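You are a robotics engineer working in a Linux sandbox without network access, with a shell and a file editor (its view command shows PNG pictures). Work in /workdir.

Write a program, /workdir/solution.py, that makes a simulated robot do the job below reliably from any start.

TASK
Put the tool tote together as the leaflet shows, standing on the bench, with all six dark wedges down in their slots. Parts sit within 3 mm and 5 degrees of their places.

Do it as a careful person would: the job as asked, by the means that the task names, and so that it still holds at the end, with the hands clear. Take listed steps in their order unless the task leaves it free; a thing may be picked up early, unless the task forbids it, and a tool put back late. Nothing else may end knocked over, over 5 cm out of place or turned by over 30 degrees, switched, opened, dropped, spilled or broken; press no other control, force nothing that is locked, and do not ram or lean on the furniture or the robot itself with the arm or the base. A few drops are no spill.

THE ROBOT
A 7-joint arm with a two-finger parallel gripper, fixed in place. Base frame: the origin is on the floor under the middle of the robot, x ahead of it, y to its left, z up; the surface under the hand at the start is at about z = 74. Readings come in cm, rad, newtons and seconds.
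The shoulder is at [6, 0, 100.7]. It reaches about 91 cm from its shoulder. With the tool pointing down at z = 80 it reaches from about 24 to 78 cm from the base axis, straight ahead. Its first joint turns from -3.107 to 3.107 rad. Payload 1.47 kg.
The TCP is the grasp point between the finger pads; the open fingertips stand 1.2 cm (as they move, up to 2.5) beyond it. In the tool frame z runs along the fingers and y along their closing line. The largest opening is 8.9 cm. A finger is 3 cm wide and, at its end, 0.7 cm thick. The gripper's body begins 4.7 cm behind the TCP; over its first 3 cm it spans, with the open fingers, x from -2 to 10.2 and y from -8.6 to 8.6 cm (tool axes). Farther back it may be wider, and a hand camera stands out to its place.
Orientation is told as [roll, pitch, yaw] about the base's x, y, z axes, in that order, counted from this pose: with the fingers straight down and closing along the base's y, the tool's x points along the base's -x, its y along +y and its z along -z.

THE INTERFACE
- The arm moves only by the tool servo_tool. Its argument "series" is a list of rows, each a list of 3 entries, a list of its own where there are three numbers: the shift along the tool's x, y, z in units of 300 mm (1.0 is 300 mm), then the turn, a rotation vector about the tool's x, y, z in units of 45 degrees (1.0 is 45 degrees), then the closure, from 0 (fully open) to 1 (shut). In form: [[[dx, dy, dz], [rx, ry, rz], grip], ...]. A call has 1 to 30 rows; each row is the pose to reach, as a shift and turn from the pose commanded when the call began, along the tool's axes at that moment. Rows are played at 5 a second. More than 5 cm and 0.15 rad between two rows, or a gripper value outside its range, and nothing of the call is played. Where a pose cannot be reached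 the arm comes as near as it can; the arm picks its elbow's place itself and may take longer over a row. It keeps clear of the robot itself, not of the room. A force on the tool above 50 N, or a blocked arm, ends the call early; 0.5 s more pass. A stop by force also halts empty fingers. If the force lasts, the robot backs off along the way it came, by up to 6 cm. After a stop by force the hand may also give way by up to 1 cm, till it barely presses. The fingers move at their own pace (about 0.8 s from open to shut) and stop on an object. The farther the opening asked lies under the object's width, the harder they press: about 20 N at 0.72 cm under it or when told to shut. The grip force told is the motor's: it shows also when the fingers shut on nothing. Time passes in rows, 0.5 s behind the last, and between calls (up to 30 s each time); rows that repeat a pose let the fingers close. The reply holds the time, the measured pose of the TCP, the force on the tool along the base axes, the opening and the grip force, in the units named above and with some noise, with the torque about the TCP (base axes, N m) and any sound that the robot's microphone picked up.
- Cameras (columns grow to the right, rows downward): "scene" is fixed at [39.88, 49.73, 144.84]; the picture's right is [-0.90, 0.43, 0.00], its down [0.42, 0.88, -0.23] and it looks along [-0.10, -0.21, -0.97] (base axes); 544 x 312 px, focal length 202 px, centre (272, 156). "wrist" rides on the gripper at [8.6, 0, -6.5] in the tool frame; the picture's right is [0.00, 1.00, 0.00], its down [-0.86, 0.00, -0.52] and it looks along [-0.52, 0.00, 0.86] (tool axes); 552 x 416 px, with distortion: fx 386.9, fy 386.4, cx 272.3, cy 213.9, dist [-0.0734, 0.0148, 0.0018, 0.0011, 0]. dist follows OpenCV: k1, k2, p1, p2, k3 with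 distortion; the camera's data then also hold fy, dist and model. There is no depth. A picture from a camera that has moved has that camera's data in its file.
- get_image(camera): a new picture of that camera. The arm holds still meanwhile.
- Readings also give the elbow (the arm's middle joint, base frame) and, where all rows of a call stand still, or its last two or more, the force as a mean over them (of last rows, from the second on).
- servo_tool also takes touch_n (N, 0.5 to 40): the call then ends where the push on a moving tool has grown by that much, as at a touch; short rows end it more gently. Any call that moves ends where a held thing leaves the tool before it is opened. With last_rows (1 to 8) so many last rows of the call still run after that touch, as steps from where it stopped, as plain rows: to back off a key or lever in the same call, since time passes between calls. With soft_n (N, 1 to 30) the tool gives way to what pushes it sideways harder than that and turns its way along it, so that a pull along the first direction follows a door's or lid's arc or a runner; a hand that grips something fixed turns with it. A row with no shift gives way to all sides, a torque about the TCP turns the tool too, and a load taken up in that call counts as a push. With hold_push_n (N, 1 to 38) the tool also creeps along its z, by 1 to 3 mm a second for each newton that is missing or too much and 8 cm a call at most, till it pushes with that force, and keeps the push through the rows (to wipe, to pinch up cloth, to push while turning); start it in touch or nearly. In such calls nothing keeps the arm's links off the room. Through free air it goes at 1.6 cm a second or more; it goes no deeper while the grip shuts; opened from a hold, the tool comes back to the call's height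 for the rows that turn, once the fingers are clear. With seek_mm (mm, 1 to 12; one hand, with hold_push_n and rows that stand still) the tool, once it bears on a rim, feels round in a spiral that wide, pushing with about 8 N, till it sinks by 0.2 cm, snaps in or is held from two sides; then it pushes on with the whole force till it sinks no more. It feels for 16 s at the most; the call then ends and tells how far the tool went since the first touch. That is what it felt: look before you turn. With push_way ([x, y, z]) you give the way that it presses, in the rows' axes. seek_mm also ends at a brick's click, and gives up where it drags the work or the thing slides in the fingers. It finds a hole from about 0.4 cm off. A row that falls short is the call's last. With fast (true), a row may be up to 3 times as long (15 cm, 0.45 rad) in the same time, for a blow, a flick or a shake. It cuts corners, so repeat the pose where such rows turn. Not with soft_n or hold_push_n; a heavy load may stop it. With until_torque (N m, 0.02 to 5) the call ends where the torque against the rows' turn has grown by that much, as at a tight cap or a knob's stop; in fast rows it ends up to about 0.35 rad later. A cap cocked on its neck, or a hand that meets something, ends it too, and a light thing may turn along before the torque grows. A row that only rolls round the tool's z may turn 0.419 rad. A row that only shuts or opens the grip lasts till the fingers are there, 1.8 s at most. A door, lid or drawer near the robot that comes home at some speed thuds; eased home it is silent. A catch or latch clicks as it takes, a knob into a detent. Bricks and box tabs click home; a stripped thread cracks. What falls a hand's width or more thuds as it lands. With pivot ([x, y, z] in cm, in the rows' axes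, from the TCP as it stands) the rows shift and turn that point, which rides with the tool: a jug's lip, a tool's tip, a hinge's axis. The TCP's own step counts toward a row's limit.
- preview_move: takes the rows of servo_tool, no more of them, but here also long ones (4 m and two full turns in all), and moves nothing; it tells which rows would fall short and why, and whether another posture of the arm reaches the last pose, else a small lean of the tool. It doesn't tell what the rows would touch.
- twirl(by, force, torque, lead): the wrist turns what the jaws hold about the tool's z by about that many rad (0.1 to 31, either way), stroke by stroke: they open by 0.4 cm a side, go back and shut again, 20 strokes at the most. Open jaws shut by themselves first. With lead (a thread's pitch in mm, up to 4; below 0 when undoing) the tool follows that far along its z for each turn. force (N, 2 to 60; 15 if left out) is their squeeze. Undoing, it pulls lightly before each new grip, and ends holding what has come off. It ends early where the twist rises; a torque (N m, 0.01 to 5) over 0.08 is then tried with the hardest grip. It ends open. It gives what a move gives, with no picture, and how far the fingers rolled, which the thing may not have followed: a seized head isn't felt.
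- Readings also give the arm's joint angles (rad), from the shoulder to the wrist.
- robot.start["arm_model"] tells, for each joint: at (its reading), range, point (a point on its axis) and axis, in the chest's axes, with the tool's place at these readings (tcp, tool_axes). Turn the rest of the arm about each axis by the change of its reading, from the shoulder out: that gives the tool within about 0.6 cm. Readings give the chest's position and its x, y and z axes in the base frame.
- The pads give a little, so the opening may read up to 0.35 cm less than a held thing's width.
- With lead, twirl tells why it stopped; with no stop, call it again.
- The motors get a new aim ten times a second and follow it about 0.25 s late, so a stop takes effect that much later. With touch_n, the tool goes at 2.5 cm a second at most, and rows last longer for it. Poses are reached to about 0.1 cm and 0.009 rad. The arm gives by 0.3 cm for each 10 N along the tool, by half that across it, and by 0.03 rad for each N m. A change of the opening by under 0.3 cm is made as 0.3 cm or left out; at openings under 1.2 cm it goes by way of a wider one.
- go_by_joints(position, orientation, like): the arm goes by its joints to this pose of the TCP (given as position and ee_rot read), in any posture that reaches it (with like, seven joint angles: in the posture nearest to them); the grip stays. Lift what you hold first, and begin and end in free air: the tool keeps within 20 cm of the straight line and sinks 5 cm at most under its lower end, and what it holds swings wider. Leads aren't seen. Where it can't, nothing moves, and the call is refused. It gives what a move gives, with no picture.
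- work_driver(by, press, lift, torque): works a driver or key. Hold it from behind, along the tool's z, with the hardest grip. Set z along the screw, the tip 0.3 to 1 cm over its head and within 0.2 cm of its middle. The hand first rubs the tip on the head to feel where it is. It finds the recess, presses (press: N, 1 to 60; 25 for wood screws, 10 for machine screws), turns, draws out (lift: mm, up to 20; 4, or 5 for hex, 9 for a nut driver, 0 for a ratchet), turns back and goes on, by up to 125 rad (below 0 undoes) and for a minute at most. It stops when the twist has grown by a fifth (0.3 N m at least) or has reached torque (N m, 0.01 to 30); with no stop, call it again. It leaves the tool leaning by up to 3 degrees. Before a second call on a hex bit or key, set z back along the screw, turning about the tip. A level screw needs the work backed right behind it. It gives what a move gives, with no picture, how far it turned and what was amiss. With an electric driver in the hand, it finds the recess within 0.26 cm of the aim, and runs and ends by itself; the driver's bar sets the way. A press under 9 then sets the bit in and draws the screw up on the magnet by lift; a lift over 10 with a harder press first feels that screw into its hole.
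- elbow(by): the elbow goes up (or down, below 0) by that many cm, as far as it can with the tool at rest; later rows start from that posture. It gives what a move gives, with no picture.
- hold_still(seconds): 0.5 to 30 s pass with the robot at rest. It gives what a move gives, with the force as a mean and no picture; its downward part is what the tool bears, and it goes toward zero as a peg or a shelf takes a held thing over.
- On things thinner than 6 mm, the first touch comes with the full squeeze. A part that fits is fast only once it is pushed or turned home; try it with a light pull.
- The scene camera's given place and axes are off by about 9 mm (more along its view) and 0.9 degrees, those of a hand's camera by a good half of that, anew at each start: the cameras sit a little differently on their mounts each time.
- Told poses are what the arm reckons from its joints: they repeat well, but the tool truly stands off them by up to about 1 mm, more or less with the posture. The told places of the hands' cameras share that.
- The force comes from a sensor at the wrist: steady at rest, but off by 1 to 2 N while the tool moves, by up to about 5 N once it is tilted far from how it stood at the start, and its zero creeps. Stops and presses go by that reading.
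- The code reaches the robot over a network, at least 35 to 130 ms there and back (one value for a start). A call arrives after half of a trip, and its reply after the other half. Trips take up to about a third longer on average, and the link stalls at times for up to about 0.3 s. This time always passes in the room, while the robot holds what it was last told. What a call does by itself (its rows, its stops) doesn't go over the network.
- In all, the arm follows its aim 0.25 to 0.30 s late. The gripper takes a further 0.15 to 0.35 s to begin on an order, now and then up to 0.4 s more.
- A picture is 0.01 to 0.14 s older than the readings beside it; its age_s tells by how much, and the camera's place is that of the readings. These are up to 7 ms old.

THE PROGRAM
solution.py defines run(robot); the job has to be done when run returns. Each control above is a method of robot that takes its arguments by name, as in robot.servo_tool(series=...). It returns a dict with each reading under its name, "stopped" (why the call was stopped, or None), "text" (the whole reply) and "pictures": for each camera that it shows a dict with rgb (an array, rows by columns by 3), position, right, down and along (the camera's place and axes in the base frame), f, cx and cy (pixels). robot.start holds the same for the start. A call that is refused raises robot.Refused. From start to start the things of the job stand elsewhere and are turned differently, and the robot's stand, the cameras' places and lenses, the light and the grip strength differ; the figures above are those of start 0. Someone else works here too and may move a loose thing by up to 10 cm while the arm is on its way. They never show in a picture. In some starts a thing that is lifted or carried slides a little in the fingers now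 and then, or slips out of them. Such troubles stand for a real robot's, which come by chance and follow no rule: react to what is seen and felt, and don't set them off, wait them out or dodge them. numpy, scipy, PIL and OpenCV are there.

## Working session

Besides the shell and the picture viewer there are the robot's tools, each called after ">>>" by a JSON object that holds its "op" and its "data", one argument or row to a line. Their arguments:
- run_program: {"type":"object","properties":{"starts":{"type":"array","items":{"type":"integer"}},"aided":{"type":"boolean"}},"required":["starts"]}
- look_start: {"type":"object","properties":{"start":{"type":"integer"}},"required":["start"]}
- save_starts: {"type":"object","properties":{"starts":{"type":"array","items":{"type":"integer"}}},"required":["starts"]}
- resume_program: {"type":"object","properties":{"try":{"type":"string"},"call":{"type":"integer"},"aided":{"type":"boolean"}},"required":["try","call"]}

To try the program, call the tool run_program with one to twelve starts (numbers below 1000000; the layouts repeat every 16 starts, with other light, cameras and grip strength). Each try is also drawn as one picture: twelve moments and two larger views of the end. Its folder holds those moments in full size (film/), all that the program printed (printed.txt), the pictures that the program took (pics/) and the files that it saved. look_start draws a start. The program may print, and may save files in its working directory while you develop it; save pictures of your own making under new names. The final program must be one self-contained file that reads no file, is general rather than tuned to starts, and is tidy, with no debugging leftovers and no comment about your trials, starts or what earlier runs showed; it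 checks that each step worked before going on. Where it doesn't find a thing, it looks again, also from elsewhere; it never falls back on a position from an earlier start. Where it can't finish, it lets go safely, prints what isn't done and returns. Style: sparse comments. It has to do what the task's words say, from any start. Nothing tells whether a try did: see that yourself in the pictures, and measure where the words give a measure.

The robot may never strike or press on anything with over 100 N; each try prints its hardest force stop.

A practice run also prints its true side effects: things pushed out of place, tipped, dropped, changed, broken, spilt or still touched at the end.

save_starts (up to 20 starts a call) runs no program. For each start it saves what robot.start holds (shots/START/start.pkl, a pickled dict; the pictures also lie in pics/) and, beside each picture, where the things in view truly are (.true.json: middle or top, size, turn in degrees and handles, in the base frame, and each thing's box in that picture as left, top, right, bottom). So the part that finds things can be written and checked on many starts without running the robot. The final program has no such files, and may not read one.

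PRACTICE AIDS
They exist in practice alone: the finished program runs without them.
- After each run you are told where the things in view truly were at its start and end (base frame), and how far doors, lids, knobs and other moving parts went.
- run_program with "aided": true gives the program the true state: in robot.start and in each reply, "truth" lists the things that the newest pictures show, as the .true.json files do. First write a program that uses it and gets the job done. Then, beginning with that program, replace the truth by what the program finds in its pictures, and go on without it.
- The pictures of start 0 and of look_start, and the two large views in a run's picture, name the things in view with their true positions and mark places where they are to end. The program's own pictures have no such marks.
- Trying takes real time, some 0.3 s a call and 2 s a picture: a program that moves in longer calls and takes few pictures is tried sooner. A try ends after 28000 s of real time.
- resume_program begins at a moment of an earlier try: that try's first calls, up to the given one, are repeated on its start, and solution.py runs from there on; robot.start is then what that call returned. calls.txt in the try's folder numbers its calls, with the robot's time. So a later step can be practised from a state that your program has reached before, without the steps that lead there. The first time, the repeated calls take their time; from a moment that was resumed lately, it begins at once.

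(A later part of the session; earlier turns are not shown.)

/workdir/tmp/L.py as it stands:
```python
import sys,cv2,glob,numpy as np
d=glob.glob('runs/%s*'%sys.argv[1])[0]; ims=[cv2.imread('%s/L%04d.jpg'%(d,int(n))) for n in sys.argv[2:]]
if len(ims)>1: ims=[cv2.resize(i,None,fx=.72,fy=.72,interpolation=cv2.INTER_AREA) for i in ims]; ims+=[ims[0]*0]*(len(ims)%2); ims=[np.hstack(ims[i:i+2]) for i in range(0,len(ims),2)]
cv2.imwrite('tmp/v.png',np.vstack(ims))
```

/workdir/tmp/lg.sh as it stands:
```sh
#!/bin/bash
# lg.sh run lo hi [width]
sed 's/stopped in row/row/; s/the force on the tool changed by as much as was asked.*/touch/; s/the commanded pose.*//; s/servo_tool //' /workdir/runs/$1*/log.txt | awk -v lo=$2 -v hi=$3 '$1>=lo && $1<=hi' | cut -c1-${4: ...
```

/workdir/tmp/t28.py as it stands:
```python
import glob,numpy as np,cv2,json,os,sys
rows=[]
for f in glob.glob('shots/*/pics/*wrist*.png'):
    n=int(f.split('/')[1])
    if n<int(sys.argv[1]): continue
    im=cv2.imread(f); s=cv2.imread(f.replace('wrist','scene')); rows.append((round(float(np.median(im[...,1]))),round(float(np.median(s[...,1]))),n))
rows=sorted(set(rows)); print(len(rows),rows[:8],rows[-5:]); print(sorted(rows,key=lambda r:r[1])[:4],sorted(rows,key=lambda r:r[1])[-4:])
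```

View /workdir/tmp/v.png

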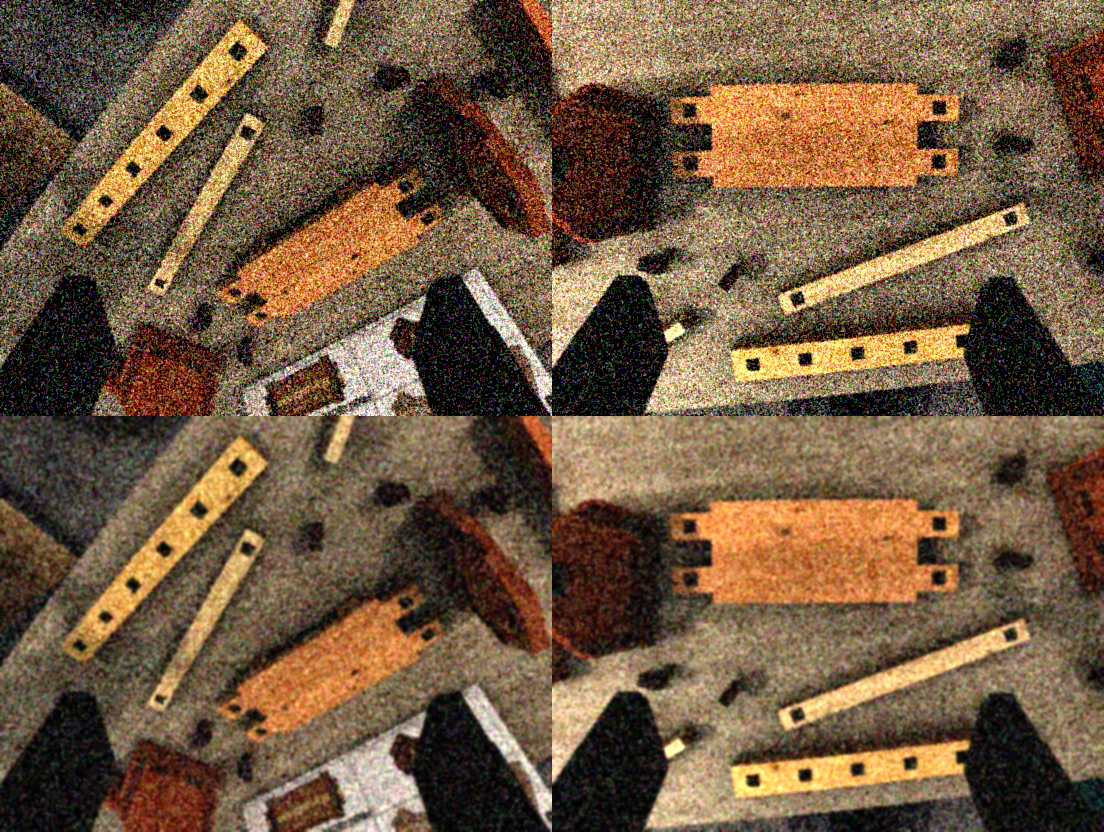

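>>> {"op": "save_starts", "data": {
  "starts": [1020,1021,1022,1023,1024,1025,1026,1027,1028,1029,1030,1031,1032,1033,1034,1035,1036,1037,1038,1039]
}}

```text
shots/1020: start.pkl, pics/000_scene.true.json, pics/000_wrist.true.json
shots/1021: start.pkl, pics/000_scene.true.json, pics/000_wrist.true.json
shots/1022: start.pkl, pics/000_scene.true.json, pics/000_wrist.true.json
shots/1023: start.pkl, pics/000_scene.true.json, pics/000_wrist.true.json
shots/1024: start.pkl, pics/000_scene.true.json, pics/000_wrist.true.json
shots/1025: start.pkl, pics/000_scene.true.json, pics/000_wrist.true.json
shots/1026: start.pkl, pics/000_scene.true.json, pics/000_wrist.true.json
shots/1027: start.pkl, pics/000_scene.true.json, pics/000_wrist.true.json
shots/1028: start.pkl, pics/000_scene.true.json, pics/000_wrist.true.json
shots/1029: start.pkl, pics/000_scene.true.json, pics/000_wrist.true.json
shots/1030: start.pkl, pics/000_scene.true.json, pics/000_wrist.true.json
shots/1031: start.pkl, pics/000_scene.true.json, pics/000_wrist.true.json
shots/1032: start.pkl, pics/000_scene.true.json, pics/000_wrist.true.json
shots/1033: start.pkl, pics/000_scene.true.json, pics/000_wrist.true.json
shots/1034: start.pkl, pics/000_scene.true.json, pics/000_wrist.true.json
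shots/1035: start.pkl, pics/000_scene.true.json, pics/000_wrist.true.json
shots/1036: start.pkl, pics/000_scene.true.json, pics/000_wrist.true.json
shots/1037: start.pkl, pics/000_scene.true.json, pics/000_wrist.true.json
shots/1038: start.pkl, pics/000_scene.true.json, pics/000_wrist.true.json
shots/1039: start.pkl, pics/000_scene.true.json, pics/000_wrist.true.json
```

>>> {"op": "save_starts", "data": {
  "starts": [1040,1041,1042,1043,1044,1045,1046,1047,1048,1049,1050,1051,1052,1053,1054,1055,1056,1057,1058,1059]
}}

```text
shots/1040: start.pkl, pics/000_scene.true.json, pics/000_wrist.true.json
shots/1041: start.pkl, pics/000_scene.true.json, pics/000_wrist.true.json
shots/1042: start.pkl, pics/000_scene.true.json, pics/000_wrist.true.json
shots/1043: start.pkl, pics/000_scene.true.json, pics/000_wrist.true.json
shots/1044: start.pkl, pics/000_scene.true.json, pics/000_wrist.true.json
shots/1045: start.pkl, pics/000_scene.true.json, pics/000_wrist.true.json
shots/1046: start.pkl, pics/000_scene.true.json, pics/000_wrist.true.json
shots/1047: start.pkl, pics/000_scene.true.json, pics/000_wrist.true.json
shots/1048: start.pkl, pics/000_scene.true.json, pics/000_wrist.true.json
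shots/1049: start.pkl, pics/000_scene.true.json, pics/000_wrist.true.json
shots/1050: start.pkl, pics/000_scene.true.json, pics/000_wrist.true.json
shots/1051: start.pkl, pics/000_scene.true.json, pics/000_wrist.true.json
shots/1052: start.pkl, pics/000_scene.true.json, pics/000_wrist.true.json
shots/1053: start.pkl, pics/000_scene.true.json, pics/000_wrist.true.json
shots/1054: start.pkl, pics/000_scene.true.json, pics/000_wrist.true.json
shots/1055: start.pkl, pics/000_scene.true.json, pics/000_wrist.true.json
shots/1056: start.pkl, pics/000_scene.true.json, pics/000_wrist.true.json
shots/1057: start.pkl, pics/000_scene.true.json, pics/000_wrist.true.json
shots/1058: start.pkl, pics/000_scene.true.json, pics/000_wrist.true.json
shots/1059: start.pkl, pics/000_scene.true.json, pics/000_wrist.true.json
```

>>> {"op": "save_starts", "data": {
  "starts": [1060,1061,1062,1063,1064,1065,1066,1067,1068,1069,1070,1071,1072,1073,1074,1075,1076,1077,1078,1079]
}}

```text
shots/1060: start.pkl, pics/000_scene.true.json, pics/000_wrist.true.json
shots/1061: start.pkl, pics/000_scene.true.json, pics/000_wrist.true.json
shots/1062: start.pkl, pics/000_scene.true.json, pics/000_wrist.true.json
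shots/1063: start.pkl, pics/000_scene.true.json, pics/000_wrist.true.json
shots/1064: start.pkl, pics/000_scene.true.json, pics/000_wrist.true.json
shots/1065: start.pkl, pics/000_scene.true.json, pics/000_wrist.true.json
shots/1066: start.pkl, pics/000_scene.true.json, pics/000_wrist.true.json
shots/1067: start.pkl, pics/000_scene.true.json, pics/000_wrist.true.json
shots/1068: start.pkl, pics/000_scene.true.json, pics/000_wrist.true.json
shots/1069: start.pkl, pics/000_scene.true.json, pics/000_wrist.true.json
shots/1070: start.pkl, pics/000_scene.true.json, pics/000_wrist.true.json
shots/1071: start.pkl, pics/000_scene.true.json, pics/000_wrist.true.json
shots/1072: start.pkl, pics/000_scene.true.json, pics/000_wrist.true.json
shots/1073: start.pkl, pics/000_scene.true.json, pics/000_wrist.true.json
shots/1074: start.pkl, pics/000_scene.true.json, pics/000_wrist.true.json
shots/1075: start.pkl, pics/000_scene.true.json, pics/000_wrist.true.json
shots/1076: start.pkl, pics/000_scene.true.json, pics/000_wrist.true.json
shots/1077: start.pkl, pics/000_scene.true.json, pics/000_wrist.true.json
shots/1078: start.pkl, pics/000_scene.true.json, pics/000_wrist.true.json
shots/1079: start.pkl, pics/000_scene.true.json, pics/000_wrist.true.json
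```

>>> {"op": "save_starts", "data": {
  "starts": [1080,1081,1082,1083,1084,1085,1086,1087,1088,1089,1090,1091,1092,1093,1094,1095,1096,1097,1098,1099]
}}

```text
shots/1080: start.pkl, pics/000_scene.true.json, pics/000_wrist.true.json
shots/1081: start.pkl, pics/000_scene.true.json, pics/000_wrist.true.json
shots/1082: start.pkl, pics/000_scene.true.json, pics/000_wrist.true.json
shots/1083: start.pkl, pics/000_scene.true.json, pics/000_wrist.true.json
shots/1084: start.pkl, pics/000_scene.true.json, pics/000_wrist.true.json
shots/1085: start.pkl, pics/000_scene.true.json, pics/000_wrist.true.json
shots/1086: start.pkl, pics/000_scene.true.json, pics/000_wrist.true.json
shots/1087: start.pkl, pics/000_scene.true.json, pics/000_wrist.true.json
shots/1088: start.pkl, pics/000_scene.true.json, pics/000_wrist.true.json
shots/1089: start.pkl, pics/000_scene.true.json, pics/000_wrist.true.json
shots/1090: start.pkl, pics/000_scene.true.json, pics/000_wrist.true.json
shots/1091: start.pkl, pics/000_scene.true.json, pics/000_wrist.true.json
shots/1092: start.pkl, pics/000_scene.true.json, pics/000_wrist.true.json
shots/1093: start.pkl, pics/000_scene.true.json, pics/000_wrist.true.json
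shots/1094: start.pkl, pics/000_scene.true.json, pics/000_wrist.true.json
shots/1095: start.pkl, pics/000_scene.true.json, pics/000_wrist.true.json
shots/1096: start.pkl, pics/000_scene.true.json, pics/000_wrist.true.json
shots/1097: start.pkl, pics/000_scene.true.json, pics/000_wrist.true.json
shots/1098: start.pkl, pics/000_scene.true.json, pics/000_wrist.true.json
shots/1099: start.pkl, pics/000_scene.true.json, pics/000_wrist.true.json
```

>>> {"op": "save_starts", "data": {
  "starts": [1106,1122,1138,1154,1170,1186,1202,1218,1234,1250,1266,1282,1298,1314,1330,1346,1362,1378,1394,1410]
}}

```text
shots/1106: start.pkl, pics/000_scene.true.json, pics/000_wrist.true.json
shots/1122: start.pkl, pics/000_scene.true.json, pics/000_wrist.true.json
shots/1138: start.pkl, pics/000_scene.true.json, pics/000_wrist.true.json
shots/1154: start.pkl, pics/000_scene.true.json, pics/000_wrist.true.json
shots/1170: start.pkl, pics/000_scene.true.json, pics/000_wrist.true.json
shots/1186: start.pkl, pics/000_scene.true.json, pics/000_wrist.true.json
shots/1202: start.pkl, pics/000_scene.true.json, pics/000_wrist.true.json
shots/1218: start.pkl, pics/000_scene.true.json, pics/000_wrist.true.json
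shots/1234: start.pkl, pics/000_scene.true.json, pics/000_wrist.true.json
shots/1250: start.pkl, pics/000_scene.true.json, pics/000_wrist.true.json
shots/1266: start.pkl, pics/000_scene.true.json, pics/000_wrist.true.json
shots/1282: start.pkl, pics/000_scene.true.json, pics/000_wrist.true.json
shots/1298: start.pkl, pics/000_scene.true.json, pics/000_wrist.true.json
shots/1314: start.pkl, pics/000_scene.true.json, pics/000_wrist.true.json
shots/1330: start.pkl, pics/000_scene.true.json, pics/000_wrist.true.json
shots/1346: start.pkl, pics/000_scene.true.json, pics/000_wrist.true.json
shots/1362: start.pkl, pics/000_scene.true.json, pics/000_wrist.true.json
shots/1378: start.pkl, pics/000_scene.true.json, pics/000_wrist.true.json
shots/1394: start.pkl, pics/000_scene.true.json, pics/000_wrist.true.json
shots/1410: start.pkl, pics/000_scene.true.json, pics/000_wrist.true.json
```

```bash
cd /workdir && python3 tmp/t28.py 200; sed -n 1,118p src/30_arm.py
```

```text
120 [(2, 134, 274), (100, 131, 1410), (103, 142, 1050), (104, 128, 1186), (110, 138, 1016), (111, 158, 1096), (114, 146, 1080), (118, 144, 1082)] [(174, 136, 1000), (179, 130, 1004), (182, 153, 1202), (183, 145, 1021), (187, 121, 1097)]
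[(159, 105, 1088), (159, 107, 1042), (138, 118, 1064), (150, 121, 1089)] [(162, 179, 1041), (141, 182, 1030), (145, 184, 1218), (146, 192, 1068)]

# ---------------------------------------------------------------- arm

DOWN = pose(np.diag([-1.0, 1.0, -1.0]))
FULL = 8.88
LOWEST, HIGHEST = np.array([[-1.5, -1.3, -1, 0.5, -1.7, 0.2, -2.65], [2.0, 1.5, 1, 3.08, 1.7, 2.7, 2.65]])


class Trouble(Exception):
    """A step went otherwise than planned."""


class Arm:
    def __init__(self, robot):
        self.robot, self.reply, self.camera = robot, robot.start, Camera()
        model = robot.start['arm_model']
        chest = pose(np.transpose(robot.start['chest axes']), robot.start['chest position'])
        self.zero, self.pivots = np.array(model['at']), carry(chest, model['point'])
        self.axes = unit(np.array(model['axis']) @ chest[:3, :3].T)
        self.twists = [pose(np.cross(np.eye(3), axis), np.cross(pivot, axis)) * np.c_[[1, 1, 1, 0]]
                       for pivot, axis in zip(self.pivots, self.axes)]
        self.home = chest @ pose(np.transpose(model['tool_axes']), model['tcp'])
        self.shoulder = self.pivots[1]
        self.T, self.asked = self.measured, FULL

    @property
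    def measured(self):
        return pose(Rotation.from_euler('xyz', self.reply['ee_rot']).as_matrix(), self.reply['position']) @ DOWN

    @property
    def opening(self):
        return self.reply['opening']

    @property
    def joints(self):
        return np.array(self.reply['joint angles'])

    def forward(self, q):
        """Tool poses, and the joints' pivots and axes, for rows of joint angles."""
        T, pivots, axes = np.tile(np.eye(4), (len(q), 1, 1)), [], []
        for pivot, axis, K, angle in zip(self.pivots, self.axes, self.twists, (q - self.zero).T[..., None, None]):
            pivots.append(T[:, :3, :3] @ pivot + T[:, :3, 3])
            axes.append(T[:, :3, :3] @ axis)
            T = T @ (np.eye(4) + np.sin(angle) * K + (1 - np.cos(angle)) * (K @ K))
        return T @ self.home, np.stack(pivots, 1), np.stack(axes, 1)

    def solve(self, goals):
        """Joint angles with the elbow up for a stack of tool poses, and which of these are within reach."""
        goals = np.reshape(goals, (-1, 4, 4))
        azimuth = heading((goals[:, :3, 3] - 25 * goals[:, :3, 2] - self.shoulder).T)
        q = np.tile([0, 0.3, 0, 1.5, 0, 1.3, 0], (len(goals), 1))
        q[:, 0], q[:, 6] = azimuth, wrap(azimuth - heading(goals[:, :3, 0].T))
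        used = [0, 1, 3, 4, 5, 6]
        for _ in range(12):
            T, pivots, axes = self.forward(q)
            error = np.c_[goals[:, :3, 3] - T[:, :3, 3], 15 * np.cross(T[:, :3, :3], goals[:, :3, :3], axis=1).sum(2)]
            reached = norm(error) < 0.03
            if reached.all():
                break
            J = np.dstack([np.cross(axes, T[:, None, :3, 3] - pivots), 30 * axes])[:, used]
            change = np.linalg.solve(J @ J.transpose(0, 2, 1) + 0.5 * np.eye(6), J @ error[..., None])[..., 0]
            q[:, used] += change / np.maximum(1, np.abs(change).max(1) / 0.6)[:, None]
            q = np.clip(q, LOWEST, HIGHEST)
        return q, reached & (norm((pivots[:, 5] - self.shoulder)[:, :2]) > 15)

    def links(self, q):
        """Points in the forearm and the wrist for rows of joint angles."""
        pivots = self.forward(q)[1]
        return np.stack([pivots[:, 3], (pivots[:, 3] + pivots[:, 5]) / 2, pivots[:, 5], pivots[:, 6]], 1)

    def swing(self, A, B):
        """How far the hand has to turn between two poses, as its camera cannot pass on the robot's side."""
        bearings = heading((np.array([A, B])[:, :3, 3] - self.shoulder).T)
        return abs(np.subtract(*(bearings - wrap(bearings - heading(np.c_[A[:, 0], B[:, 0]])))))

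    def between(self, qa, qb):
        ends = self.forward(np.array([qa, qb]))[0]
        sweep = np.abs(qb - qa)
        n = int(max(norm(ends[0, :3, 3] - ends[1, :3, 3]) / 1.8, (sweep[0] + sweep[4:].sum()) / 0.1)) + 2
        return list(self.forward(np.linspace(qa, qb, n))[0])

    def follow(self, poses, opening=None, **options):
        """Plays the poses as rows. Tells whether the last was reached with no stop."""
        if opening is not None:
            self.asked = opening
        poses = [T for A, B in zip([self.T, *poses], poses) for T in line(A, B, 4.5, 0.13)]
        for first in range(0, len(poses), 25):
            part = poses[first:first + 25]
            rows = [[(D[:3, 3] / 30).tolist(), (rotvec(D) / (np.pi / 4)).tolist(), 1 - self.asked / FULL]
                    for D in inv(self.T) @ np.array(part)]
            self.reply = self.robot.servo_tool(series=rows, **options)
            self.T = part[-1]
            if self.reply['stopped'] or 'out of reach' in self.reply['text']:
                self.T = self.measured
                return False
        return True

    def move(self, goal, step=1.0, **options):
        return self.follow(line(self.T, goal, step, min(0.1, step / 12)), **options)

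    def set_opening(self, opening):
        self.follow([self.T] * 3, opening)

    @property
    def felt(self):
        return np.array(self.reply.get('mean force', self.reply['ft_force']))

    def force(self):
        self.follow([self.T] * 3)
        return self.felt

    def by_joints(self, goal):
        self.reply = self.robot.go_by_joints(
            position=goal[:3, 3].tolist(), like=self.solve(goal)[0][0].tolist(),
            orientation=Rotation.from_matrix((goal @ DOWN)[:3, :3]).as_euler('xyz').tolist())
        self.T = self.measured

    def picture(self):
```

```bash
cd /workdir; grep -n -E "TROUBLE|take|insert|leave|set_down|drag|move_aside|find_again|check" runs/031_start271/log.txt | cut -d: -f2- | cut -c1-130 | awk '$1>280' | head -70
```

```text
 298 check True False [-0.0, 0.0, 0.0] [0.0, -0.0, 0.0]
 298 take side [56.5, 12.2, 76.6] G [-1.3, 0.0, 4.85] tilt 0.0 w 1.2 goal 0.0
 351 check True False [0.0, 0.01, -0.0] [-0.0, -0.0, -0.001]
 351 take side [21.5, 59.4, 76.6] G [-1.3, 0.0, 4.85] tilt 0.0 w 1.2 goal 0.0
 363 TROUBLE the side has slid in the fingers
 364 set_down
 375 take side [62.0, 20.0, 76.6] G [-1.3, 0.0, 4.85] tilt 0.0 w 1.2 goal 0.0
 451 TROUBLE the side does not enter
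 452 set_down
 468 take side [29.0, 53.0, 76.6] G [-1.3, 0.0, 4.85] tilt 0.0 w 1.2 goal 0.0
 540 TROUBLE the side does not enter
 541 set_down
 558 take side [23.0, 56.0, 76.6] G [1.3, 0.0, 4.85] tilt 0.0 w 1.2 goal 0.0
 654 TROUBLE the side does not enter
 655 set_down
 732 take side [49.8, 10.4, 77.3] G [0.0, 0.0, 1.85] tilt 0.07 w 1.2 goal [57.5, 6.5, 79.3]
 740 set_down
 754 take side [57.6, 6.5, 76.6] G [1.3, 0.0, 5.35] tilt 0.0 w 1.2 goal 0.0
 808 check True False [0.0, 0.05, -0.0] [0.0, 0.0, -0.001]
 808 take divider [34.8, 78.3, 75.9] G [-4.27, 0.0, 4.34] tilt 0.47 w 1.2 goal [33.5, 53.0, 73.9]
 815 set_down
 830 take divider [33.5, 53.0, 75.9] G [-0.0, 0.0, 2.85] tilt 0.0 w 1.2 goal 0.0
 881 check True False [0.07, -0.05, -0.0] [-0.0, 0.0, -0.005]
 881 take divider [80.2, 24.8, 75.9] G [-4.27, 0.0, 3.14] tilt 0.26 w 1.2 goal [62.0, 18.5, 73.9]
 888 set_down
 900 take divider [62.0, 18.6, 75.9] G [-0.0, 0.0, 2.85] tilt 0.0 w 1.2 goal 0.0
 954 check True False [-0.04, 0.07, -0.0] [-0.0, -0.0, -0.002]
 954 drag handle bar [28.7, 20.4, 74.7]
 954 TROUBLE the handle bar cannot be moved
 954 drag handle bar [28.7, 20.4, 74.7]
 954 TROUBLE the handle bar cannot be moved
 954 drag handle bar [28.7, 20.4, 74.7]
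 954 TROUBLE the handle bar cannot be moved
 954 drag handle bar [28.7, 20.4, 74.7]
 954 TROUBLE the handle bar cannot be moved
 971 drag handle bar [28.7, 20.4, 74.7]
 971 TROUBLE the handle bar cannot be moved
 971 drag handle bar [28.7, 20.4, 74.7]
 971 TROUBLE the handle bar cannot be moved
 971 drag handle bar [28.7, 20.4, 74.7]
 971 TROUBLE the handle bar cannot be moved
 989 drag handle bar [28.7, 20.4, 74.7]
 989 TROUBLE the handle bar cannot be moved
 989 drag handle bar [28.7, 20.4, 74.7]
 989 TROUBLE the handle bar cannot be moved
 989 drag handle bar [28.7, 20.4, 74.7]
 989 TROUBLE the handle bar cannot be moved
1007 drag handle bar [28.7, 20.4, 74.7]
1007 TROUBLE the handle bar cannot be moved
```

View /workdir/runs/031_start271/film.png

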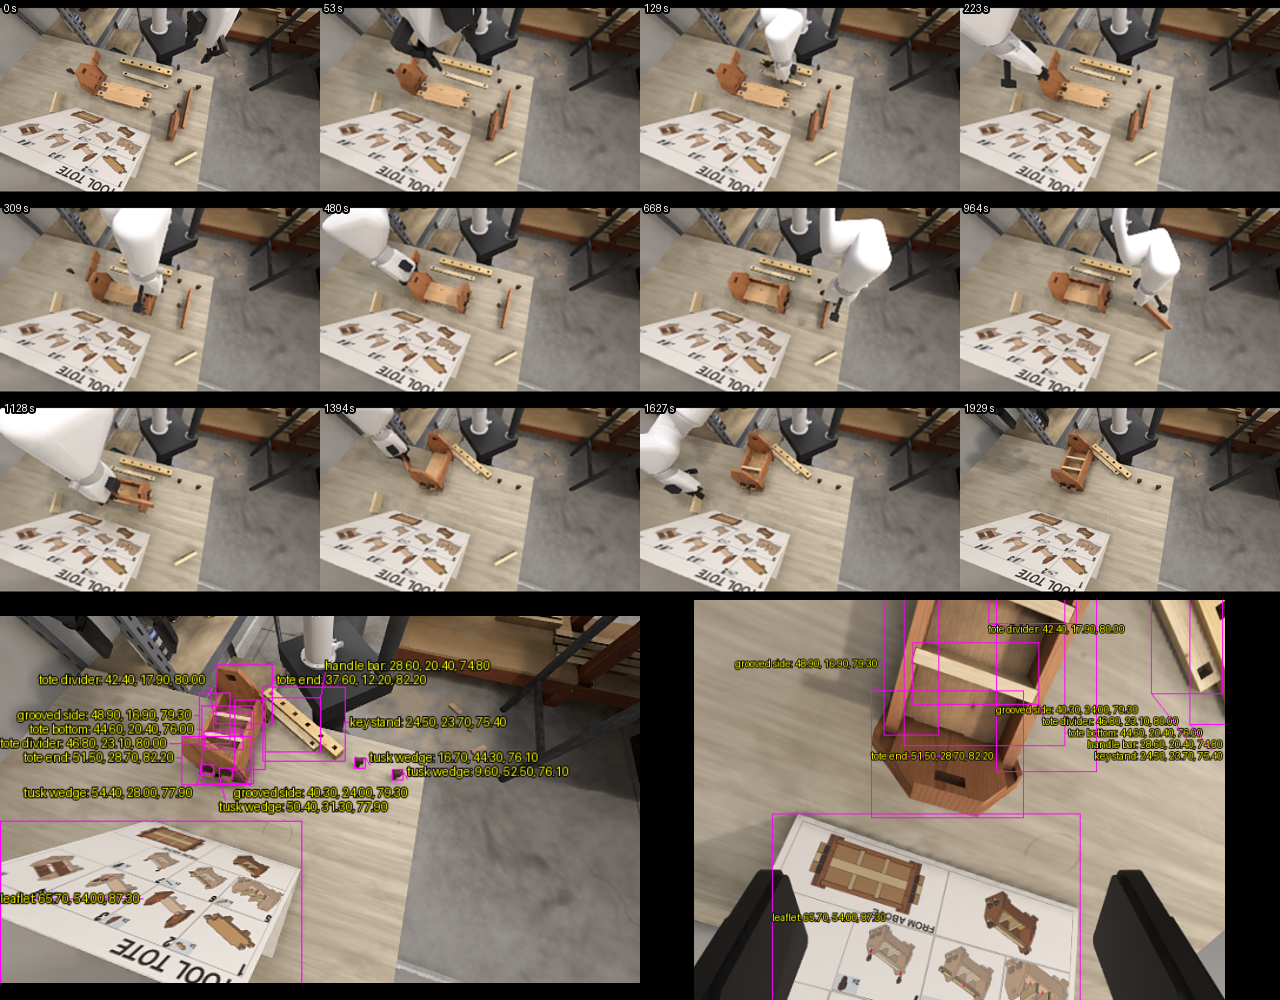

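```bash
cd /workdir && bash tmp/lg.sh 031_start271 375 420 190 | head -60; echo ...; bash tmp/lg.sh 031_start271 625 735 190 | head -90
```

```text
 375 look  tote 0.78/78 [46.59, 38.1, 73.92]  
 375 == next side done 7 clock 713.5 cpu 91
 375 take side [62.0, 20.0, 76.6] G [-1.3, 0.0, 4.85] tilt 0.0 w 1.2 goal 0.0
 378 look  tote 0.69/24 [46.59, 38.1, 73.93]  
 381 look held 0.94/131 d[-0.05, -0.02, -0.07] r[-0.0, -0.005, 0.001] tote 0.00/0 [46.59, 38.1, 73.93]  
 381   opening 1.21
 381   route low 44 4 top 16.4
 385 look held 0.91/132 d[-0.05, -0.01, -0.07] r[-0.001, -0.004, -0.001] left 13.77 miss [[-8.5, -7.8, 0.2], [-8.5, -6.1, -0.2]] rot [-0.004, -0.002, -0.008] tote 0.93/230 [46.66, 38.13, 73.
 385   route short 0 3 top 15.5
 387 look held 0.91/132 d[-0.05, -0.0, -0.07] r[-0.002, -0.004, -0.001] left 11.05 miss [[0.6, -4.6, -0.0], [0.6, -4.6, 0.0]] rot [-0.003, 0.0, -0.0] tote 0.93/209 [46.64, 38.12, 73.95]  
 387 align 9.85 0
 389 look held 0.93/132 d[-0.05, -0.0, -0.07] r[-0.002, -0.004, -0.001] left 10.65 miss [[-1.4, 1.4, -4.9], [-1.2, 0.7, 4.9]] rot [0.001, 0.047, 0.004] tote 0.94/219 [46.65, 38.1, 73.94]  
 391 look held 0.92/132 d[-0.05, -0.0, -0.07] r[-0.002, -0.004, -0.001] left 10.66 miss [[-0.6, -0.2, -4.7], [-0.4, -0.6, 4.8]] rot [-0.008, 0.045, 0.002] tote 0.95/214 [46.67, 38.1, 73.95] 
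 393 look held 0.92/132 d[-0.05, -0.0, -0.07] r[-0.002, -0.004, -0.001] left 10.68 miss [[-1.7, -1.0, -4.8], [-1.5, -0.2, 4.9]] rot [-0.002, 0.046, -0.003] tote 0.94/216 [46.65, 38.09, 73.94
 395 look held 0.93/132 d[-0.05, -0.0, -0.07] r[-0.002, -0.004, -0.001] left 10.64 miss [[-1.9, 0.5, -5.0], [-1.7, 0.8, 5.1]] rot [0.004, 0.048, -0.001] tote 0.94/219 [46.68, 38.1, 73.94]  
 397 look held 0.92/132 d[-0.05, 0.0, -0.07] r[-0.002, -0.004, -0.001] left 10.63 miss [[-1.2, -0.3, -4.8], [-1.0, 0.4, 4.9]] rot [-0.002, 0.046, -0.003] tote 0.95/216 [46.66, 38.11, 73.93] 
 399 look held 0.92/132 d[-0.05, 0.0, -0.07] r[-0.002, -0.004, -0.001] left 10.62 miss [[-0.9, 0.0, -4.8], [-0.7, 0.6, 4.9]] rot [0.001, 0.046, -0.003] tote 0.95/217 [46.66, 38.12, 73.93]  
 406   creep False steps 6 of 0.87 F [-0.1, -0.1, -0.1, 0.1, 0.1, 0.1, 1.3]
 407 look held 0.91/132 d[-0.05, 0.0, -0.07] r[-0.002, -0.004, -0.001] left 10.08 miss [[-1.7, -0.9, -4.3], [-1.6, -0.8, 4.4]] rot [-0.001, 0.041, -0.0] tote 0.95/211 [46.66, 38.09, 73.94]  
 407 withdraw
 408 align 9.85 1
 410 look held 0.92/132 d[-0.05, 0.0, -0.07] r[-0.002, -0.004, -0.001] left 10.65 miss [[-2.3, 0.1, -4.7], [-2.1, 0.9, 4.8]] rot [-0.005, 0.046, -0.003] tote 0.94/216 [46.61, 38.12, 73.94]  
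 412 look held 0.92/132 d[-0.05, 0.0, -0.07] r[-0.002, -0.004, -0.001] left 10.64 miss [[-1.1, 0.4, -4.8], [-0.9, -0.4, 4.9]] rot [-0.001, 0.047, 0.004] tote 0.95/216 [46.65, 38.1, 73.94]  
 414 look held 0.93/132 d[-0.05, 0.0, -0.07] r[-0.002, -0.004, -0.001] left 10.64 miss [[-1.7, 0.0, -4.8], [-1.5, -0.5, 4.8]] rot [-0.0, 0.046, 0.002] tote 0.95/217 [46.65, 38.11, 73.93]  
 416 look held 0.93/132 d[-0.05, 0.0, -0.07] r[-0.002, -0.004, -0.001] left 10.63 miss [[-1.4, -0.1, -4.8], [-1.2, 0.1, 4.8]] rot [-0.001, 0.046, -0.001] tote 0.95/216 [46.64, 38.11, 73.92] 
...
 626 look held 0.41/132 d[0.12, 0.01, -0.12] r[-0.0, 0.009, 0.001] left 10.57 miss [[-1.6, 0.8, -5.3], [-1.3, 1.3, 5.4]] rot [0.004, 0.051, -0.003] tote 0.86/216 [46.44, 37.95, 73.92]  
 628 look held 0.40/132 d[0.12, 0.01, -0.12] r[-0.0, 0.009, 0.001] left 10.63 miss [[-1.6, 1.3, -4.9], [-1.4, 1.7, 5.0]] rot [-0.008, 0.048, -0.001] tote 0.88/216 [46.45, 37.97, 73.92]  
 630 look held 0.41/132 d[0.12, 0.0, -0.12] r[-0.0, 0.009, 0.001] left 10.59 miss [[-1.3, 1.6, -4.9], [-1.1, 2.4, 5.0]] rot [0.004, 0.048, -0.004] tote 0.84/231 [46.46, 37.99, 73.92]  
 637   creep False steps 6 of 0.84 F [-0.6, -0.5, -0.3, -0.1, 0.1, 0.4, 1.0]
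 638 look held 0.37/133 d[0.12, 0.01, -0.12] r[0.0, 0.008, 0.001] left 10.08 miss [[-0.8, 0.9, -4.3], [-0.6, 1.6, 4.4]] rot [0.001, 0.042, -0.004] tote 0.87/212 [46.43, 37.91, 73.9]  
 638 withdraw
 639 align 9.85 11
 641 look held 0.38/133 d[0.12, 0.01, -0.12] r[0.0, 0.009, 0.001] left 10.47 miss [[-1.5, -1.3, -4.9], [-1.3, -0.7, 5.0]] rot [-0.0, 0.048, -0.003] tote 0.85/223 [46.49, 37.86, 73.95]  
 643 look held 0.41/132 d[0.12, 0.01, -0.13] r[-0.0, 0.01, 0.001] left 10.62 miss [[-3.1, -0.2, -5.5], [-2.8, -0.0, 5.6]] rot [-0.0, 0.053, -0.001] tote 0.86/224 [46.44, 37.87, 73.94]  
 652   creep False steps 8 of 0.87 F [-0.6, -0.6, -0.6, -0.7, -0.8, -0.7, -0.6, -0.1, 1.0]
 653 look held 0.38/132 d[0.12, 0.01, -0.12] r[0.0, 0.009, 0.001] left 9.97 miss [[-3.1, -0.8, -5.0], [-2.9, -0.6, 5.0]] rot [0.003, 0.048, -0.001] tote 0.87/219 [46.44, 37.9, 73.93]  
 653 withdraw
 654 TROUBLE the side does not enter
 655 look held 0.38/133 d[0.12, 0.01, -0.12] r[0.0, 0.008, 0.001] left 10.82 miss [[-3.3, -0.9, -5.5], [-3.1, -1.0, 5.6]] rot [0.006, 0.053, 0.0] tote 0.85/228 [46.4, 37.85, 73.93]  
 655 set_down
 655   route low 65 2 top 17.8
 661   lengthwise 4.2 0.01 0.01
 661 look held 0.42/132 d[0.12, 0.01, -0.13] r[0.0, 0.009, 0.001] left -0.13 miss [[-301.8, 268.2, -0.0], [-158.2, 69.6, 0.0]] rot [-0.001, -0.001, 1.253] tote 0.00/0 [46.4, 37.85, 73.93]  
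 667   creep False steps 4 of 2.5 F [2.7, 2.6, 2.4, 2.5, 4.4]
 670   lengthwise 0.3 0.01 0.04
 670 look  tote 0.00/7 [46.4, 37.85, 73.93]  
 670 inspect
 686 find bottom [46.4, 37.9, 75.9]
 694   cand [(0.33, 1066, [58.7, 36.7, 75.9], [0.0, -0.0, 1.0]), (0.14, 960, [42.1, 22.5, 75.9], [0.0, -0.0, 1.0]), (0.06, 1102, [52.8, 28.8, 75.9], [-0.0, -0.0, 1.0])] cpu 134
 701   cand [(0.85, 1695, [44.8, 20.1, 75.9], [0.0, 0.0, 1.0]), (0.71, 1531, [44.8, 20.2, 75.9], [-0.0, 0.0, 1.0]), (0.25, 1159, [40.5, 15.1, 76.0], [-0.0, 0.0, 1.0])] cpu 138
 701   found [44.8, 20.1, 75.9] up [0.0, 0.0, 1.0]
 701   inspected 8
 701 == next side done 7 clock 1243.0 cpu 143
 701 find side [56.2, 14.1, 76.6]
 709   cand [(0.94, 334, [49.8, 10.5, 77.3], [0.1, -0.0, 1.0]), (0.94, 334, [49.8, 10.5, 77.3], [0.1, -0.0, 1.0]), (0.93, 335, [49.8, 10.5, 77.3], [-0.1, -0.0, -1.0])] cpu 146
 709   found [49.8, 10.5, 77.3] up [-0.06, -0.0, -1.0]
 709 find key stand [29.1, 26.3, 75.3]
 717   cand [(0.89, 266, [24.5, 23.7, 75.3], [-0.0, 0.0, 1.0])] cpu 148
 717   found [24.5, 23.7, 75.3] up [-0.0, 0.0, 1.0]
 717 find handle bar [38.0, 26.0, 74.7]
 726   cand [(0.93, 109, [28.7, 20.4, 74.7], [0.0, 0.0, 1.0]), (0.58, 114, [27.0, 25.9, 74.7], [0.0, 0.0, 1.0]), (0.58, 102, [29.9, 16.5, 74.7], [-0.0, 0.0, 1.0])] cpu 150
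 728   cand [(0.93, 142, [28.7, 20.4, 74.7], [0.0, 0.0, 1.0]), (0.49, 141, [27.0, 25.7, 74.7], [0.0, 0.0, 1.0]), (0.48, 144, [29.9, 16.6, 74.7], [-0.0, 0.0, 1.0])] cpu 152
 732   cand [(0.61, 250, [27.0, 25.6, 74.7], [-0.0, 0.1, 1.0]), (0.61, 253, [27.0, 25.6, 74.7], [-0.0, 0.1, 1.0]), (0.61, 249, [26.9, 26.0, 74.7], [-0.0, 0.0, 1.0])] cpu 158
 732   found [28.7, 20.4, 74.7] up [0.0, 0.0, 1.0]
 732 take side [49.8, 10.4, 77.3] G [0.0, 0.0, 1.85] tilt 0.07 w 1.2 goal [57.5, 6.5, 79.3]
```

```bash
cd /workdir && bash tmp/lg.sh 031_start271 300 374 170 | cut -c1-170 | head -64; echo ...; bash tmp/lg.sh 031_start271 417 625 170 | grep -v "^ *[0-9]* look held 0.9[0-9]/13. .*left 10.[56]" | head -90; python3 tmp/L.py 031_start271 333 399 407 626 638 653
```

```text
 302 look  tote 0.00/0 [46.59, 38.19, 73.93]  
 305 look held 0.94/128 d[-0.15, 0.01, -0.12] r[-0.001, -0.005, 0.002] tote 0.00/0 [46.59, 38.19, 73.93]  
 305   opening 1.21
 305   route low 56 4 top 16.3
 310 look held 0.90/137 d[-0.11, -0.0, 0.07] r[-0.001, -0.055, 0.001] left 13.38 miss [[-4.6, 10.0, 5.3], [-4.3, 11.5, -5.3]] rot [-0.006, -0.051, -0.008] tote 0.95/138 [
 310   route short 0 3 top 14.9
 312 look held 0.91/137 d[-0.11, -0.0, 0.06] r[-0.001, -0.055, 0.001] left 10.89 miss [[-0.4, 5.0, 0.3], [-0.4, 3.5, -0.3]] rot [-0.007, -0.003, 0.007] tote 0.95/139 [46.
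 312 align 9.85 0
 314 look held 0.92/137 d[-0.11, -0.0, 0.06] r[-0.0, -0.054, 0.001] left 10.50 miss [[-1.5, -0.3, -4.8], [-1.3, -0.5, 4.9]] rot [-0.004, 0.046, 0.001] tote 0.95/140 [46.5
 323   creep True steps 8 of 0.75 F [0.3, 0.2, 0.0, -0.0, 0.1, 0.2, 0.3, 0.3, 0.6]
 327   creep True steps 3 of 0.3 F [-0.3, -0.1, -0.1, -0.0]
 337   creep True steps 9 of 0.9 F [0.1, 0.1, 0.4, 0.2, 0.2, 0.4, 0.2, 0.3, 0.3, 0.2]
 339 look held 0.92/137 d[-0.11, 0.0, 0.06] r[-0.0, -0.055, 0.001] left 9.35 miss [[0.4, -0.3, -0.2], [0.4, -1.1, 0.2]] rot [-0.009, 0.001, 0.004] tote 0.95/138 [46.55, 3
 339 pass_ledge
 341 look held 0.90/137 d[-0.11, -0.0, 0.06] r[-0.0, -0.055, 0.001] left 6.96 miss [[0.6, 0.3, 0.6], [0.6, -0.6, -0.6]] rot [0.002, -0.005, 0.004] tote 0.94/129 [46.56, 3
 341 advance 0.3
 343 look held 0.86/137 d[-0.11, 0.0, 0.07] r[-0.001, -0.055, 0.001] left 4.98 miss [[0.0, 0.5, 0.6], [0.0, -0.7, -0.6]] rot [0.003, -0.006, 0.006] tote 0.90/103 [46.52, 
 345 look held 0.87/137 d[-0.11, 0.0, 0.06] r[-0.001, -0.053, 0.001] left 0.35 miss [[0.1, 1.0, 0.4], [0.1, -0.3, -0.4]] rot [0.003, -0.004, 0.006] tote 0.86/27 [46.52, 3
 348   creep False steps 2 of 0.7 F [0.1, 1.2, 2.7]
 351 look  tote 0.93/169 [46.51, 38.17, 73.94]  
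 351 check True False [0.0, 0.01, -0.0] [-0.0, -0.0, -0.001]
 351 == next side done 7 clock 656.8 cpu 87
 351 take side [21.5, 59.4, 76.6] G [-1.3, 0.0, 4.85] tilt 0.0 w 1.2 goal 0.0
 354 look  tote 0.00/0 [46.51, 38.17, 73.93]  
 357 look held 0.92/135 d[0.0, 0.02, -0.02] r[-0.001, -0.003, 0.002] tote 0.00/0 [46.51, 38.17, 73.93]  
 357   opening 1.21
 357   route low 62 3 top 16.4
 362 look held 0.74/93 d[-2.01, -0.01, 2.09] r[-0.0, -0.0, -0.001] left 11.41 miss [[-14.2, -3.7, 0.3], [-14.2, -6.6, -0.3]] rot [-0.003, -0.003, 0.014] tote 0.90/215 [46
 362 withdraw
 363 TROUBLE the side has slid in the fingers
 364 look held 0.76/92 d[-2.01, -0.01, 2.08] r[-0.001, -0.002, -0.001] left 12.08 miss [[-14.3, -4.0, 0.1], [-14.3, -6.9, -0.1]] rot [-0.004, -0.001, 0.014] tote 0.92/234
 364 set_down
 364   route low 43 3 top 16.5
 369 look held 0.77/93 d[-2.01, -0.0, 2.03] r[-0.001, -0.008, -0.002] left -0.13 miss [[-316.3, -21.0, -0.5], [-156.8, 181.9, 0.5]] rot [0.003, 0.005, -1.331] tote 0.26/2
 372   creep False steps 1 of 2.5 F [0.2, 0.8]
...
 423   creep False steps 6 of 0.88 F [-0.1, 0.1, 0.1, 0.1, 0.1, 0.7, 2.2]
 424 look held 0.92/132 d[-0.05, 0.01, -0.07] r[-0.002, -0.004, 0.0] left 10.13 miss [[-1.2, -0.7, -4.8], [-1.0, -0.1, 4.9]] rot [0.001, 0.047, -0.003] tote 0.95/213 [46.
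 424 withdraw
 425 align 9.85 2
 435   creep False steps 5 of 0.87 F [0.4, 0.6, 0.7, 0.8, 1.3, 1.8]
 436 look held 0.92/132 d[-0.05, 0.01, -0.07] r[-0.002, -0.004, -0.0] left 10.21 miss [[-1.7, -0.2, -4.7], [-1.4, 0.6, 4.8]] rot [-0.002, 0.046, -0.004] tote 0.95/214 [46
 436 withdraw
 437 align 9.85 3
 449   creep False steps 7 of 0.92 F [0.2, -0.0, 0.1, 0.2, 0.2, 0.5, 0.9, 1.4]
 450 look held 0.92/132 d[-0.05, 0.01, -0.07] r[-0.001, -0.004, -0.001] left 10.00 miss [[-1.0, -1.0, -4.3], [-0.9, 0.2, 4.3]] rot [0.003, 0.041, -0.006] tote 0.94/213 [4
 450 withdraw
 451 TROUBLE the side does not enter
 452 look held 0.92/132 d[-0.05, 0.0, -0.07] r[-0.002, -0.004, -0.001] left 10.81 miss [[-1.6, 0.2, -4.6], [-1.4, 0.7, 4.7]] rot [0.005, 0.045, -0.003] tote 0.94/218 [46.
 452 set_down
 452   route low 60 4 top 17.3
 458 look held 0.88/139 d[-0.01, -0.0, 0.1] r[-0.003, -0.052, 0.0] left -0.23 miss [[150.7, -31.1, -4.3], [309.2, 171.3, 4.3]] rot [0.027, 0.035, -1.326] tote 0.72/65 [46
 465   creep False steps 5 of 2.5 F [-0.0, 0.0, -0.1, 0.3, 0.2, 1.5]
 468 look  tote 0.75/120 [46.53, 37.86, 73.92]  
 468 == next side done 7 clock 848.3 cpu 100
 468 take side [29.0, 53.0, 76.6] G [-1.3, 0.0, 4.85] tilt 0.0 w 1.2 goal 0.0
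 470 look  tote 0.79/119 [46.52, 37.84, 73.91]  
 473 look held 0.90/133 d[-0.04, -0.01, -0.06] r[-0.001, 0.007, 0.001] tote 0.72/29 [46.52, 37.84, 73.93]  
 473   opening 1.21
 473   route low 58 4 top 16.4
 478 look held 0.90/133 d[-0.04, -0.01, -0.05] r[-0.0, 0.005, -0.001] left 13.69 miss [[1.5, -12.5, -0.2], [1.6, -7.1, 0.2]] rot [0.004, 0.002, -0.026] tote 0.94/232 [46.
 478   route short 0 3 top 15.4
 480 look held 0.89/133 d[-0.04, -0.01, -0.06] r[-0.0, 0.007, -0.0] left 10.97 miss [[0.5, -5.5, 0.4], [0.5, -5.5, -0.4]] rot [0.007, -0.004, 0.0] tote 0.95/206 [46.61, 3
 480 align 9.85 4
 482 look held 0.89/133 d[-0.04, -0.01, -0.06] r[-0.0, 0.008, -0.0] left 10.64 miss [[-0.5, -0.8, -4.7], [-0.3, -0.3, 4.8]] rot [0.005, 0.045, -0.002] tote 0.95/215 [46.5
 484 look held 0.89/133 d[-0.04, -0.01, -0.05] r[-0.0, 0.006, -0.0] left 10.54 miss [[-1.0, 0.2, -5.3], [-0.7, 0.2, 5.4]] rot [0.0, 0.051, 0.0] tote 0.95/214 [46.6, 38.04
 491   creep False steps 6 of 0.79 F [0.4, 0.1, 0.0, 0.1, 0.2, 1.3, 2.5]
 492 look held 0.89/132 d[-0.04, -0.0, -0.07] r[0.001, 0.009, 0.0] left 10.08 miss [[0.3, -0.3, -4.3], [0.5, -0.4, 4.3]] rot [-0.002, 0.041, 0.0] tote 0.94/211 [46.58, 38
 492 withdraw
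 493 align 9.85 5
 495 look held 0.89/132 d[-0.04, -0.0, -0.07] r[0.001, 0.009, 0.0] left 10.59 miss [[-2.3, -0.1, -4.7], [-2.1, 0.5, 4.8]] rot [0.005, 0.045, -0.003] tote 0.95/215 [46.6, 
 502   creep False steps 6 of 0.84 F [-0.1, -0.1, 0.0, 0.2, 0.3, 0.4, 1.3]
 503 look held 0.88/132 d[-0.04, -0.0, -0.07] r[0.001, 0.009, 0.0] left 10.06 miss [[-2.5, -1.0, -5.0], [-2.2, -0.7, 5.1]] rot [-0.001, 0.049, -0.001] tote 0.95/208 [46.6
 503 withdraw
 504 align 9.85 6
 506 look held 0.89/132 d[-0.04, -0.0, -0.06] r[0.001, 0.009, 0.0] left 10.56 miss [[-1.5, 0.3, -5.3], [-1.2, 1.4, 5.4]] rot [0.005, 0.051, -0.005] tote 0.95/217 [46.56, 
 508 look held 0.89/133 d[-0.04, -0.0, -0.06] r[0.0, 0.007, -0.0] left 10.59 miss [[-2.0, 1.6, -5.1], [-1.8, 1.5, 5.2]] rot [-0.003, 0.049, 0.001] tote 0.95/218 [46.58, 3
 513   creep False steps 4 of 0.84 F [-0.1, 0.0, 0.0, 0.8, 1.6]
 514 look held 0.89/133 d[-0.04, -0.0, -0.06] r[0.001, 0.007, -0.0] left 10.31 miss [[-0.9, 1.1, -4.6], [-0.7, 0.4, 4.6]] rot [-0.005, 0.044, 0.003] tote 0.94/216 [46.57,
 514 withdraw
 515 align 9.85 7
 517 look held 0.88/132 d[-0.04, -0.0, -0.06] r[0.001, 0.008, -0.0] left 10.61 miss [[-0.7, -1.4, -4.8], [-0.5, -1.5, 4.9]] rot [-0.001, 0.046, 0.0] tote 0.94/213 [46.6, 
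 519 look held 0.89/133 d[-0.04, -0.0, -0.06] r[0.001, 0.007, -0.0] left 10.61 miss [[-1.8, -1.4, -5.5], [-1.5, -1.4, 5.6]] rot [0.001, 0.053, 0.0] tote 0.95/212 [46.58, 
 521 look held 0.89/133 d[-0.04, -0.0, -0.06] r[0.001, 0.008, -0.0] left 10.57 miss [[-1.6, -0.6, -5.1], [-1.4, -1.0, 5.2]] rot [0.004, 0.049, 0.002] tote 0.95/213 [46.59
 530   creep True steps 8 of 0.82 F [0.3, 0.0, 0.0, 0.1, 0.0, 0.1, 0.4, 1.0, 1.3]
 534   creep True steps 3 of 0.3 F [-0.9, -0.2, -0.2, -0.2]
 538   creep False steps 3 of 0.9 F [0.4, 1.1, 1.8, 2.7]
 539 look held 0.89/132 d[-0.04, 0.0, -0.07] r[0.001, 0.009, 0.001] left 9.57 miss [[2.1, -2.8, -4.0], [2.3, -1.1, 4.1]] rot [0.002, 0.039, -0.008] tote 0.94/206 [46.59, 
 539 withdraw
 540 TROUBLE the side does not enter
 541 look held 0.89/132 d[-0.04, 0.0, -0.07] r[0.001, 0.009, 0.001] left 10.78 miss [[1.5, -2.9, -5.0], [1.8, -1.5, 5.1]] rot [0.004, 0.048, -0.007] tote 0.94/212 [46.49,
 541 set_down
 541   route low 57 1 top 17.8
 547 look held 0.91/133 d[-0.04, -0.01, -0.04] r[-0.0, 0.002, 0.002] left -0.22 miss [[278.8, 25.1, -1.5], [311.5, 137.1, 1.5]] rot [0.005, 0.014, -0.566] tote 0.00/0 [46
 555   creep False steps 6 of 2.5 F [-0.2, -0.2, 0.0, -0.1, -0.1, -0.0, 2.2]
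 558 look  tote 0.66/48 [46.49, 38.0, 73.93]  
 558 == next side done 7 clock 979.3 cpu 107
 558 take side [23.0, 56.0, 76.6] G [1.3, 0.0, 4.85] tilt 0.0 w 1.2 goal 0.0
 562 look  tote 0.00/0 [46.49, 38.0, 73.93]  
 565 look held 0.42/135 d[0.13, 0.02, -0.09] r[0.0, -0.002, 0.001] tote 0.00/0 [46.49, 38.0, 73.93]  
 565   opening 1.21
 565   route low 53 5 top 17.2
 569 look held 0.42/132 d[0.12, 0.01, -0.13] r[0.0, 0.01, 0.002] left 14.55 miss [[0.1, -8.8, -1.5], [0.2, -9.8, 1.5]] rot [-0.0, 0.014, 0.005] tote 0.86/208 [46.5, 38.05
 569   route short 0 4 top 16.3
 571 look held 0.41/132 d[0.12, 0.01, -0.12] r[0.0, 0.009, 0.001] left 10.96 miss [[0.5, -5.4, -0.6], [0.5, -6.8, 0.6]] rot [0.004, 0.006, 0.007] tote 0.87/219 [46.48, 38
 571 align 9.85 8
 573 look held 0.41/132 d[0.12, 0.01, -0.12] r[0.0, 0.009, 0.001] left 10.54 miss [[-0.6, -0.7, -5.3], [-0.3, -0.8, 5.4]] rot [-0.002, 0.051, 0.001] tote 0.87/222 [46.47,
 575 look held 0.40/132 d[0.12, 0.01, -0.12] r[0.0, 0.009, 0.001] left 10.64 miss [[-0.6, -0.0, -4.7], [-0.4, -0.5, 4.7]] rot [0.003, 0.045, 0.003] tote 0.85/224 [46.49, 
 577 look held 0.40/133 d[0.12, 0.01, -0.12] r[0.0, 0.009, 0.001] left 10.63 miss [[-0.8, 0.6, -4.8], [-0.6, 0.4, 4.9]] rot [0.0, 0.046, 0.001] tote 0.84/226 [46.48, 38.0
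 585   creep False steps 7 of 0.88 F [-0.6, -0.7, -0.8, -0.8, -0.4, -0.3, 0.3, 0.9]
 586 look held 0.39/132 d[0.12, 0.01, -0.12] r[0.0, 0.009, 0.001] left 9.97 miss [[-1.8, -0.7, -4.5], [-1.6, -0.1, 4.6]] rot [-0.001, 0.044, -0.003] tote 0.85/220 [46.48,
 586 withdraw
 587 align 9.85 9
 589 look held 0.41/132 d[0.12, 0.01, -0.12] r[-0.0, 0.009, 0.001] left 10.53 miss [[-0.9, -2.3, -5.2], [-0.6, -2.6, 5.2]] rot [0.004, 0.05, 0.001] tote 0.86/220 [46.48, 
 591 look held 0.39/133 d[0.12, 0.01, -0.12] r[-0.0, 0.008, 0.001] left 10.64 miss [[-0.7, -1.9, -4.9], [-0.5, -0.8, 4.9]] rot [-0.003, 0.047, -0.005] tote 0.86/221 [46.5
 593 look held 0.40/132 d[0.12, 0.0, -0.12] r[-0.0, 0.009, 0.001] left 10.63 miss [[-1.4, -1.8, -5.0], [-1.2, -2.3, 5.0]] rot [-0.002, 0.048, 0.002] tote 0.84/222 [46.48,
 595 look held 0.41/132 d[0.12, 0.0, -0.12] r[-0.0, 0.009, 0.001] left 10.63 miss [[-1.7, -1.3, -4.9], [-1.5, -0.7, 5.0]] rot [0.0, 0.048, -0.003] tote 0.86/224 [46.5, 37
 597 look held 0.40/132 d[0.12, 0.0, -0.12] r[-0.0, 0.009, 0.001] left 10.59 miss [[-1.7, -2.2, -5.2], [-1.5, -1.5, 5.3]] rot [-0.002, 0.05, -0.003] tote 0.87/222 [46.49,
 599 look held 0.39/133 d[0.12, 0.0, -0.12] r[-0.0, 0.009, 0.001] left 10.63 miss [[-1.0, -1.2, -4.7], [-0.8, -1.5, 4.7]] rot [0.002, 0.045, 0.001] tote 0.86/223 [46.49, 
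 609   creep True steps 9 of 0.88 F [-0.5, -0.5, -0.2, -0.2, -0.5, -0.4, -0.4, -0.3, -0.2, 0.3]
 613   creep True steps 3 of 0.3 F [-0.5, 0.0, -0.6, -0.8]
 622   creep False steps 8 of 0.9 F [-0.4, -0.1, -0.0, -0.0, -0.4, -0.2, 0.2, 0.8, 1.6]
 623 look held 0.39/132 d[0.12, 0.01, -0.12] r[0.0, 0.009, 0.001] left 8.98 miss [[1.2, -2.8, -4.1], [1.4, -1.9, 4.1]] rot [-0.0, 0.039, -0.005] tote 0.88/196 [46.46, 37.
 623 withdraw
 624 align 9.85 10[ WARN:0@0.009] global loadsave.cpp:275 findDecoder imread_('runs/031_start271/L0333.jpg'): can't open/read file: check file path/integrity
Traceback (most recent call last):
  File "/workdir/tmp/L.py", line 3, in <module>
    if len(ims)>1: ims=[cv2.resize(i,None,fx=.72,fy=.72,interpolation=cv2.INTER_AREA) for i in ims]; ims+=[ims[0]*0]*(len(ims)%2); ims=[np.hstack(ims[i:i+2]) for i in range(0,len(ims),2)]
                        ~~~~~~~~~~^^^^^^^^^^^^^^^^^^^^^^^^^^^^^^^^^^^^^^^^^^^^^^^^^^^
cv2.error: OpenCV(4.12.0) /io/opencv/modules/imgproc/src/resize.cpp:4208: error: (-215:Assertion failed) !ssize.empty() in function 'resize'
```

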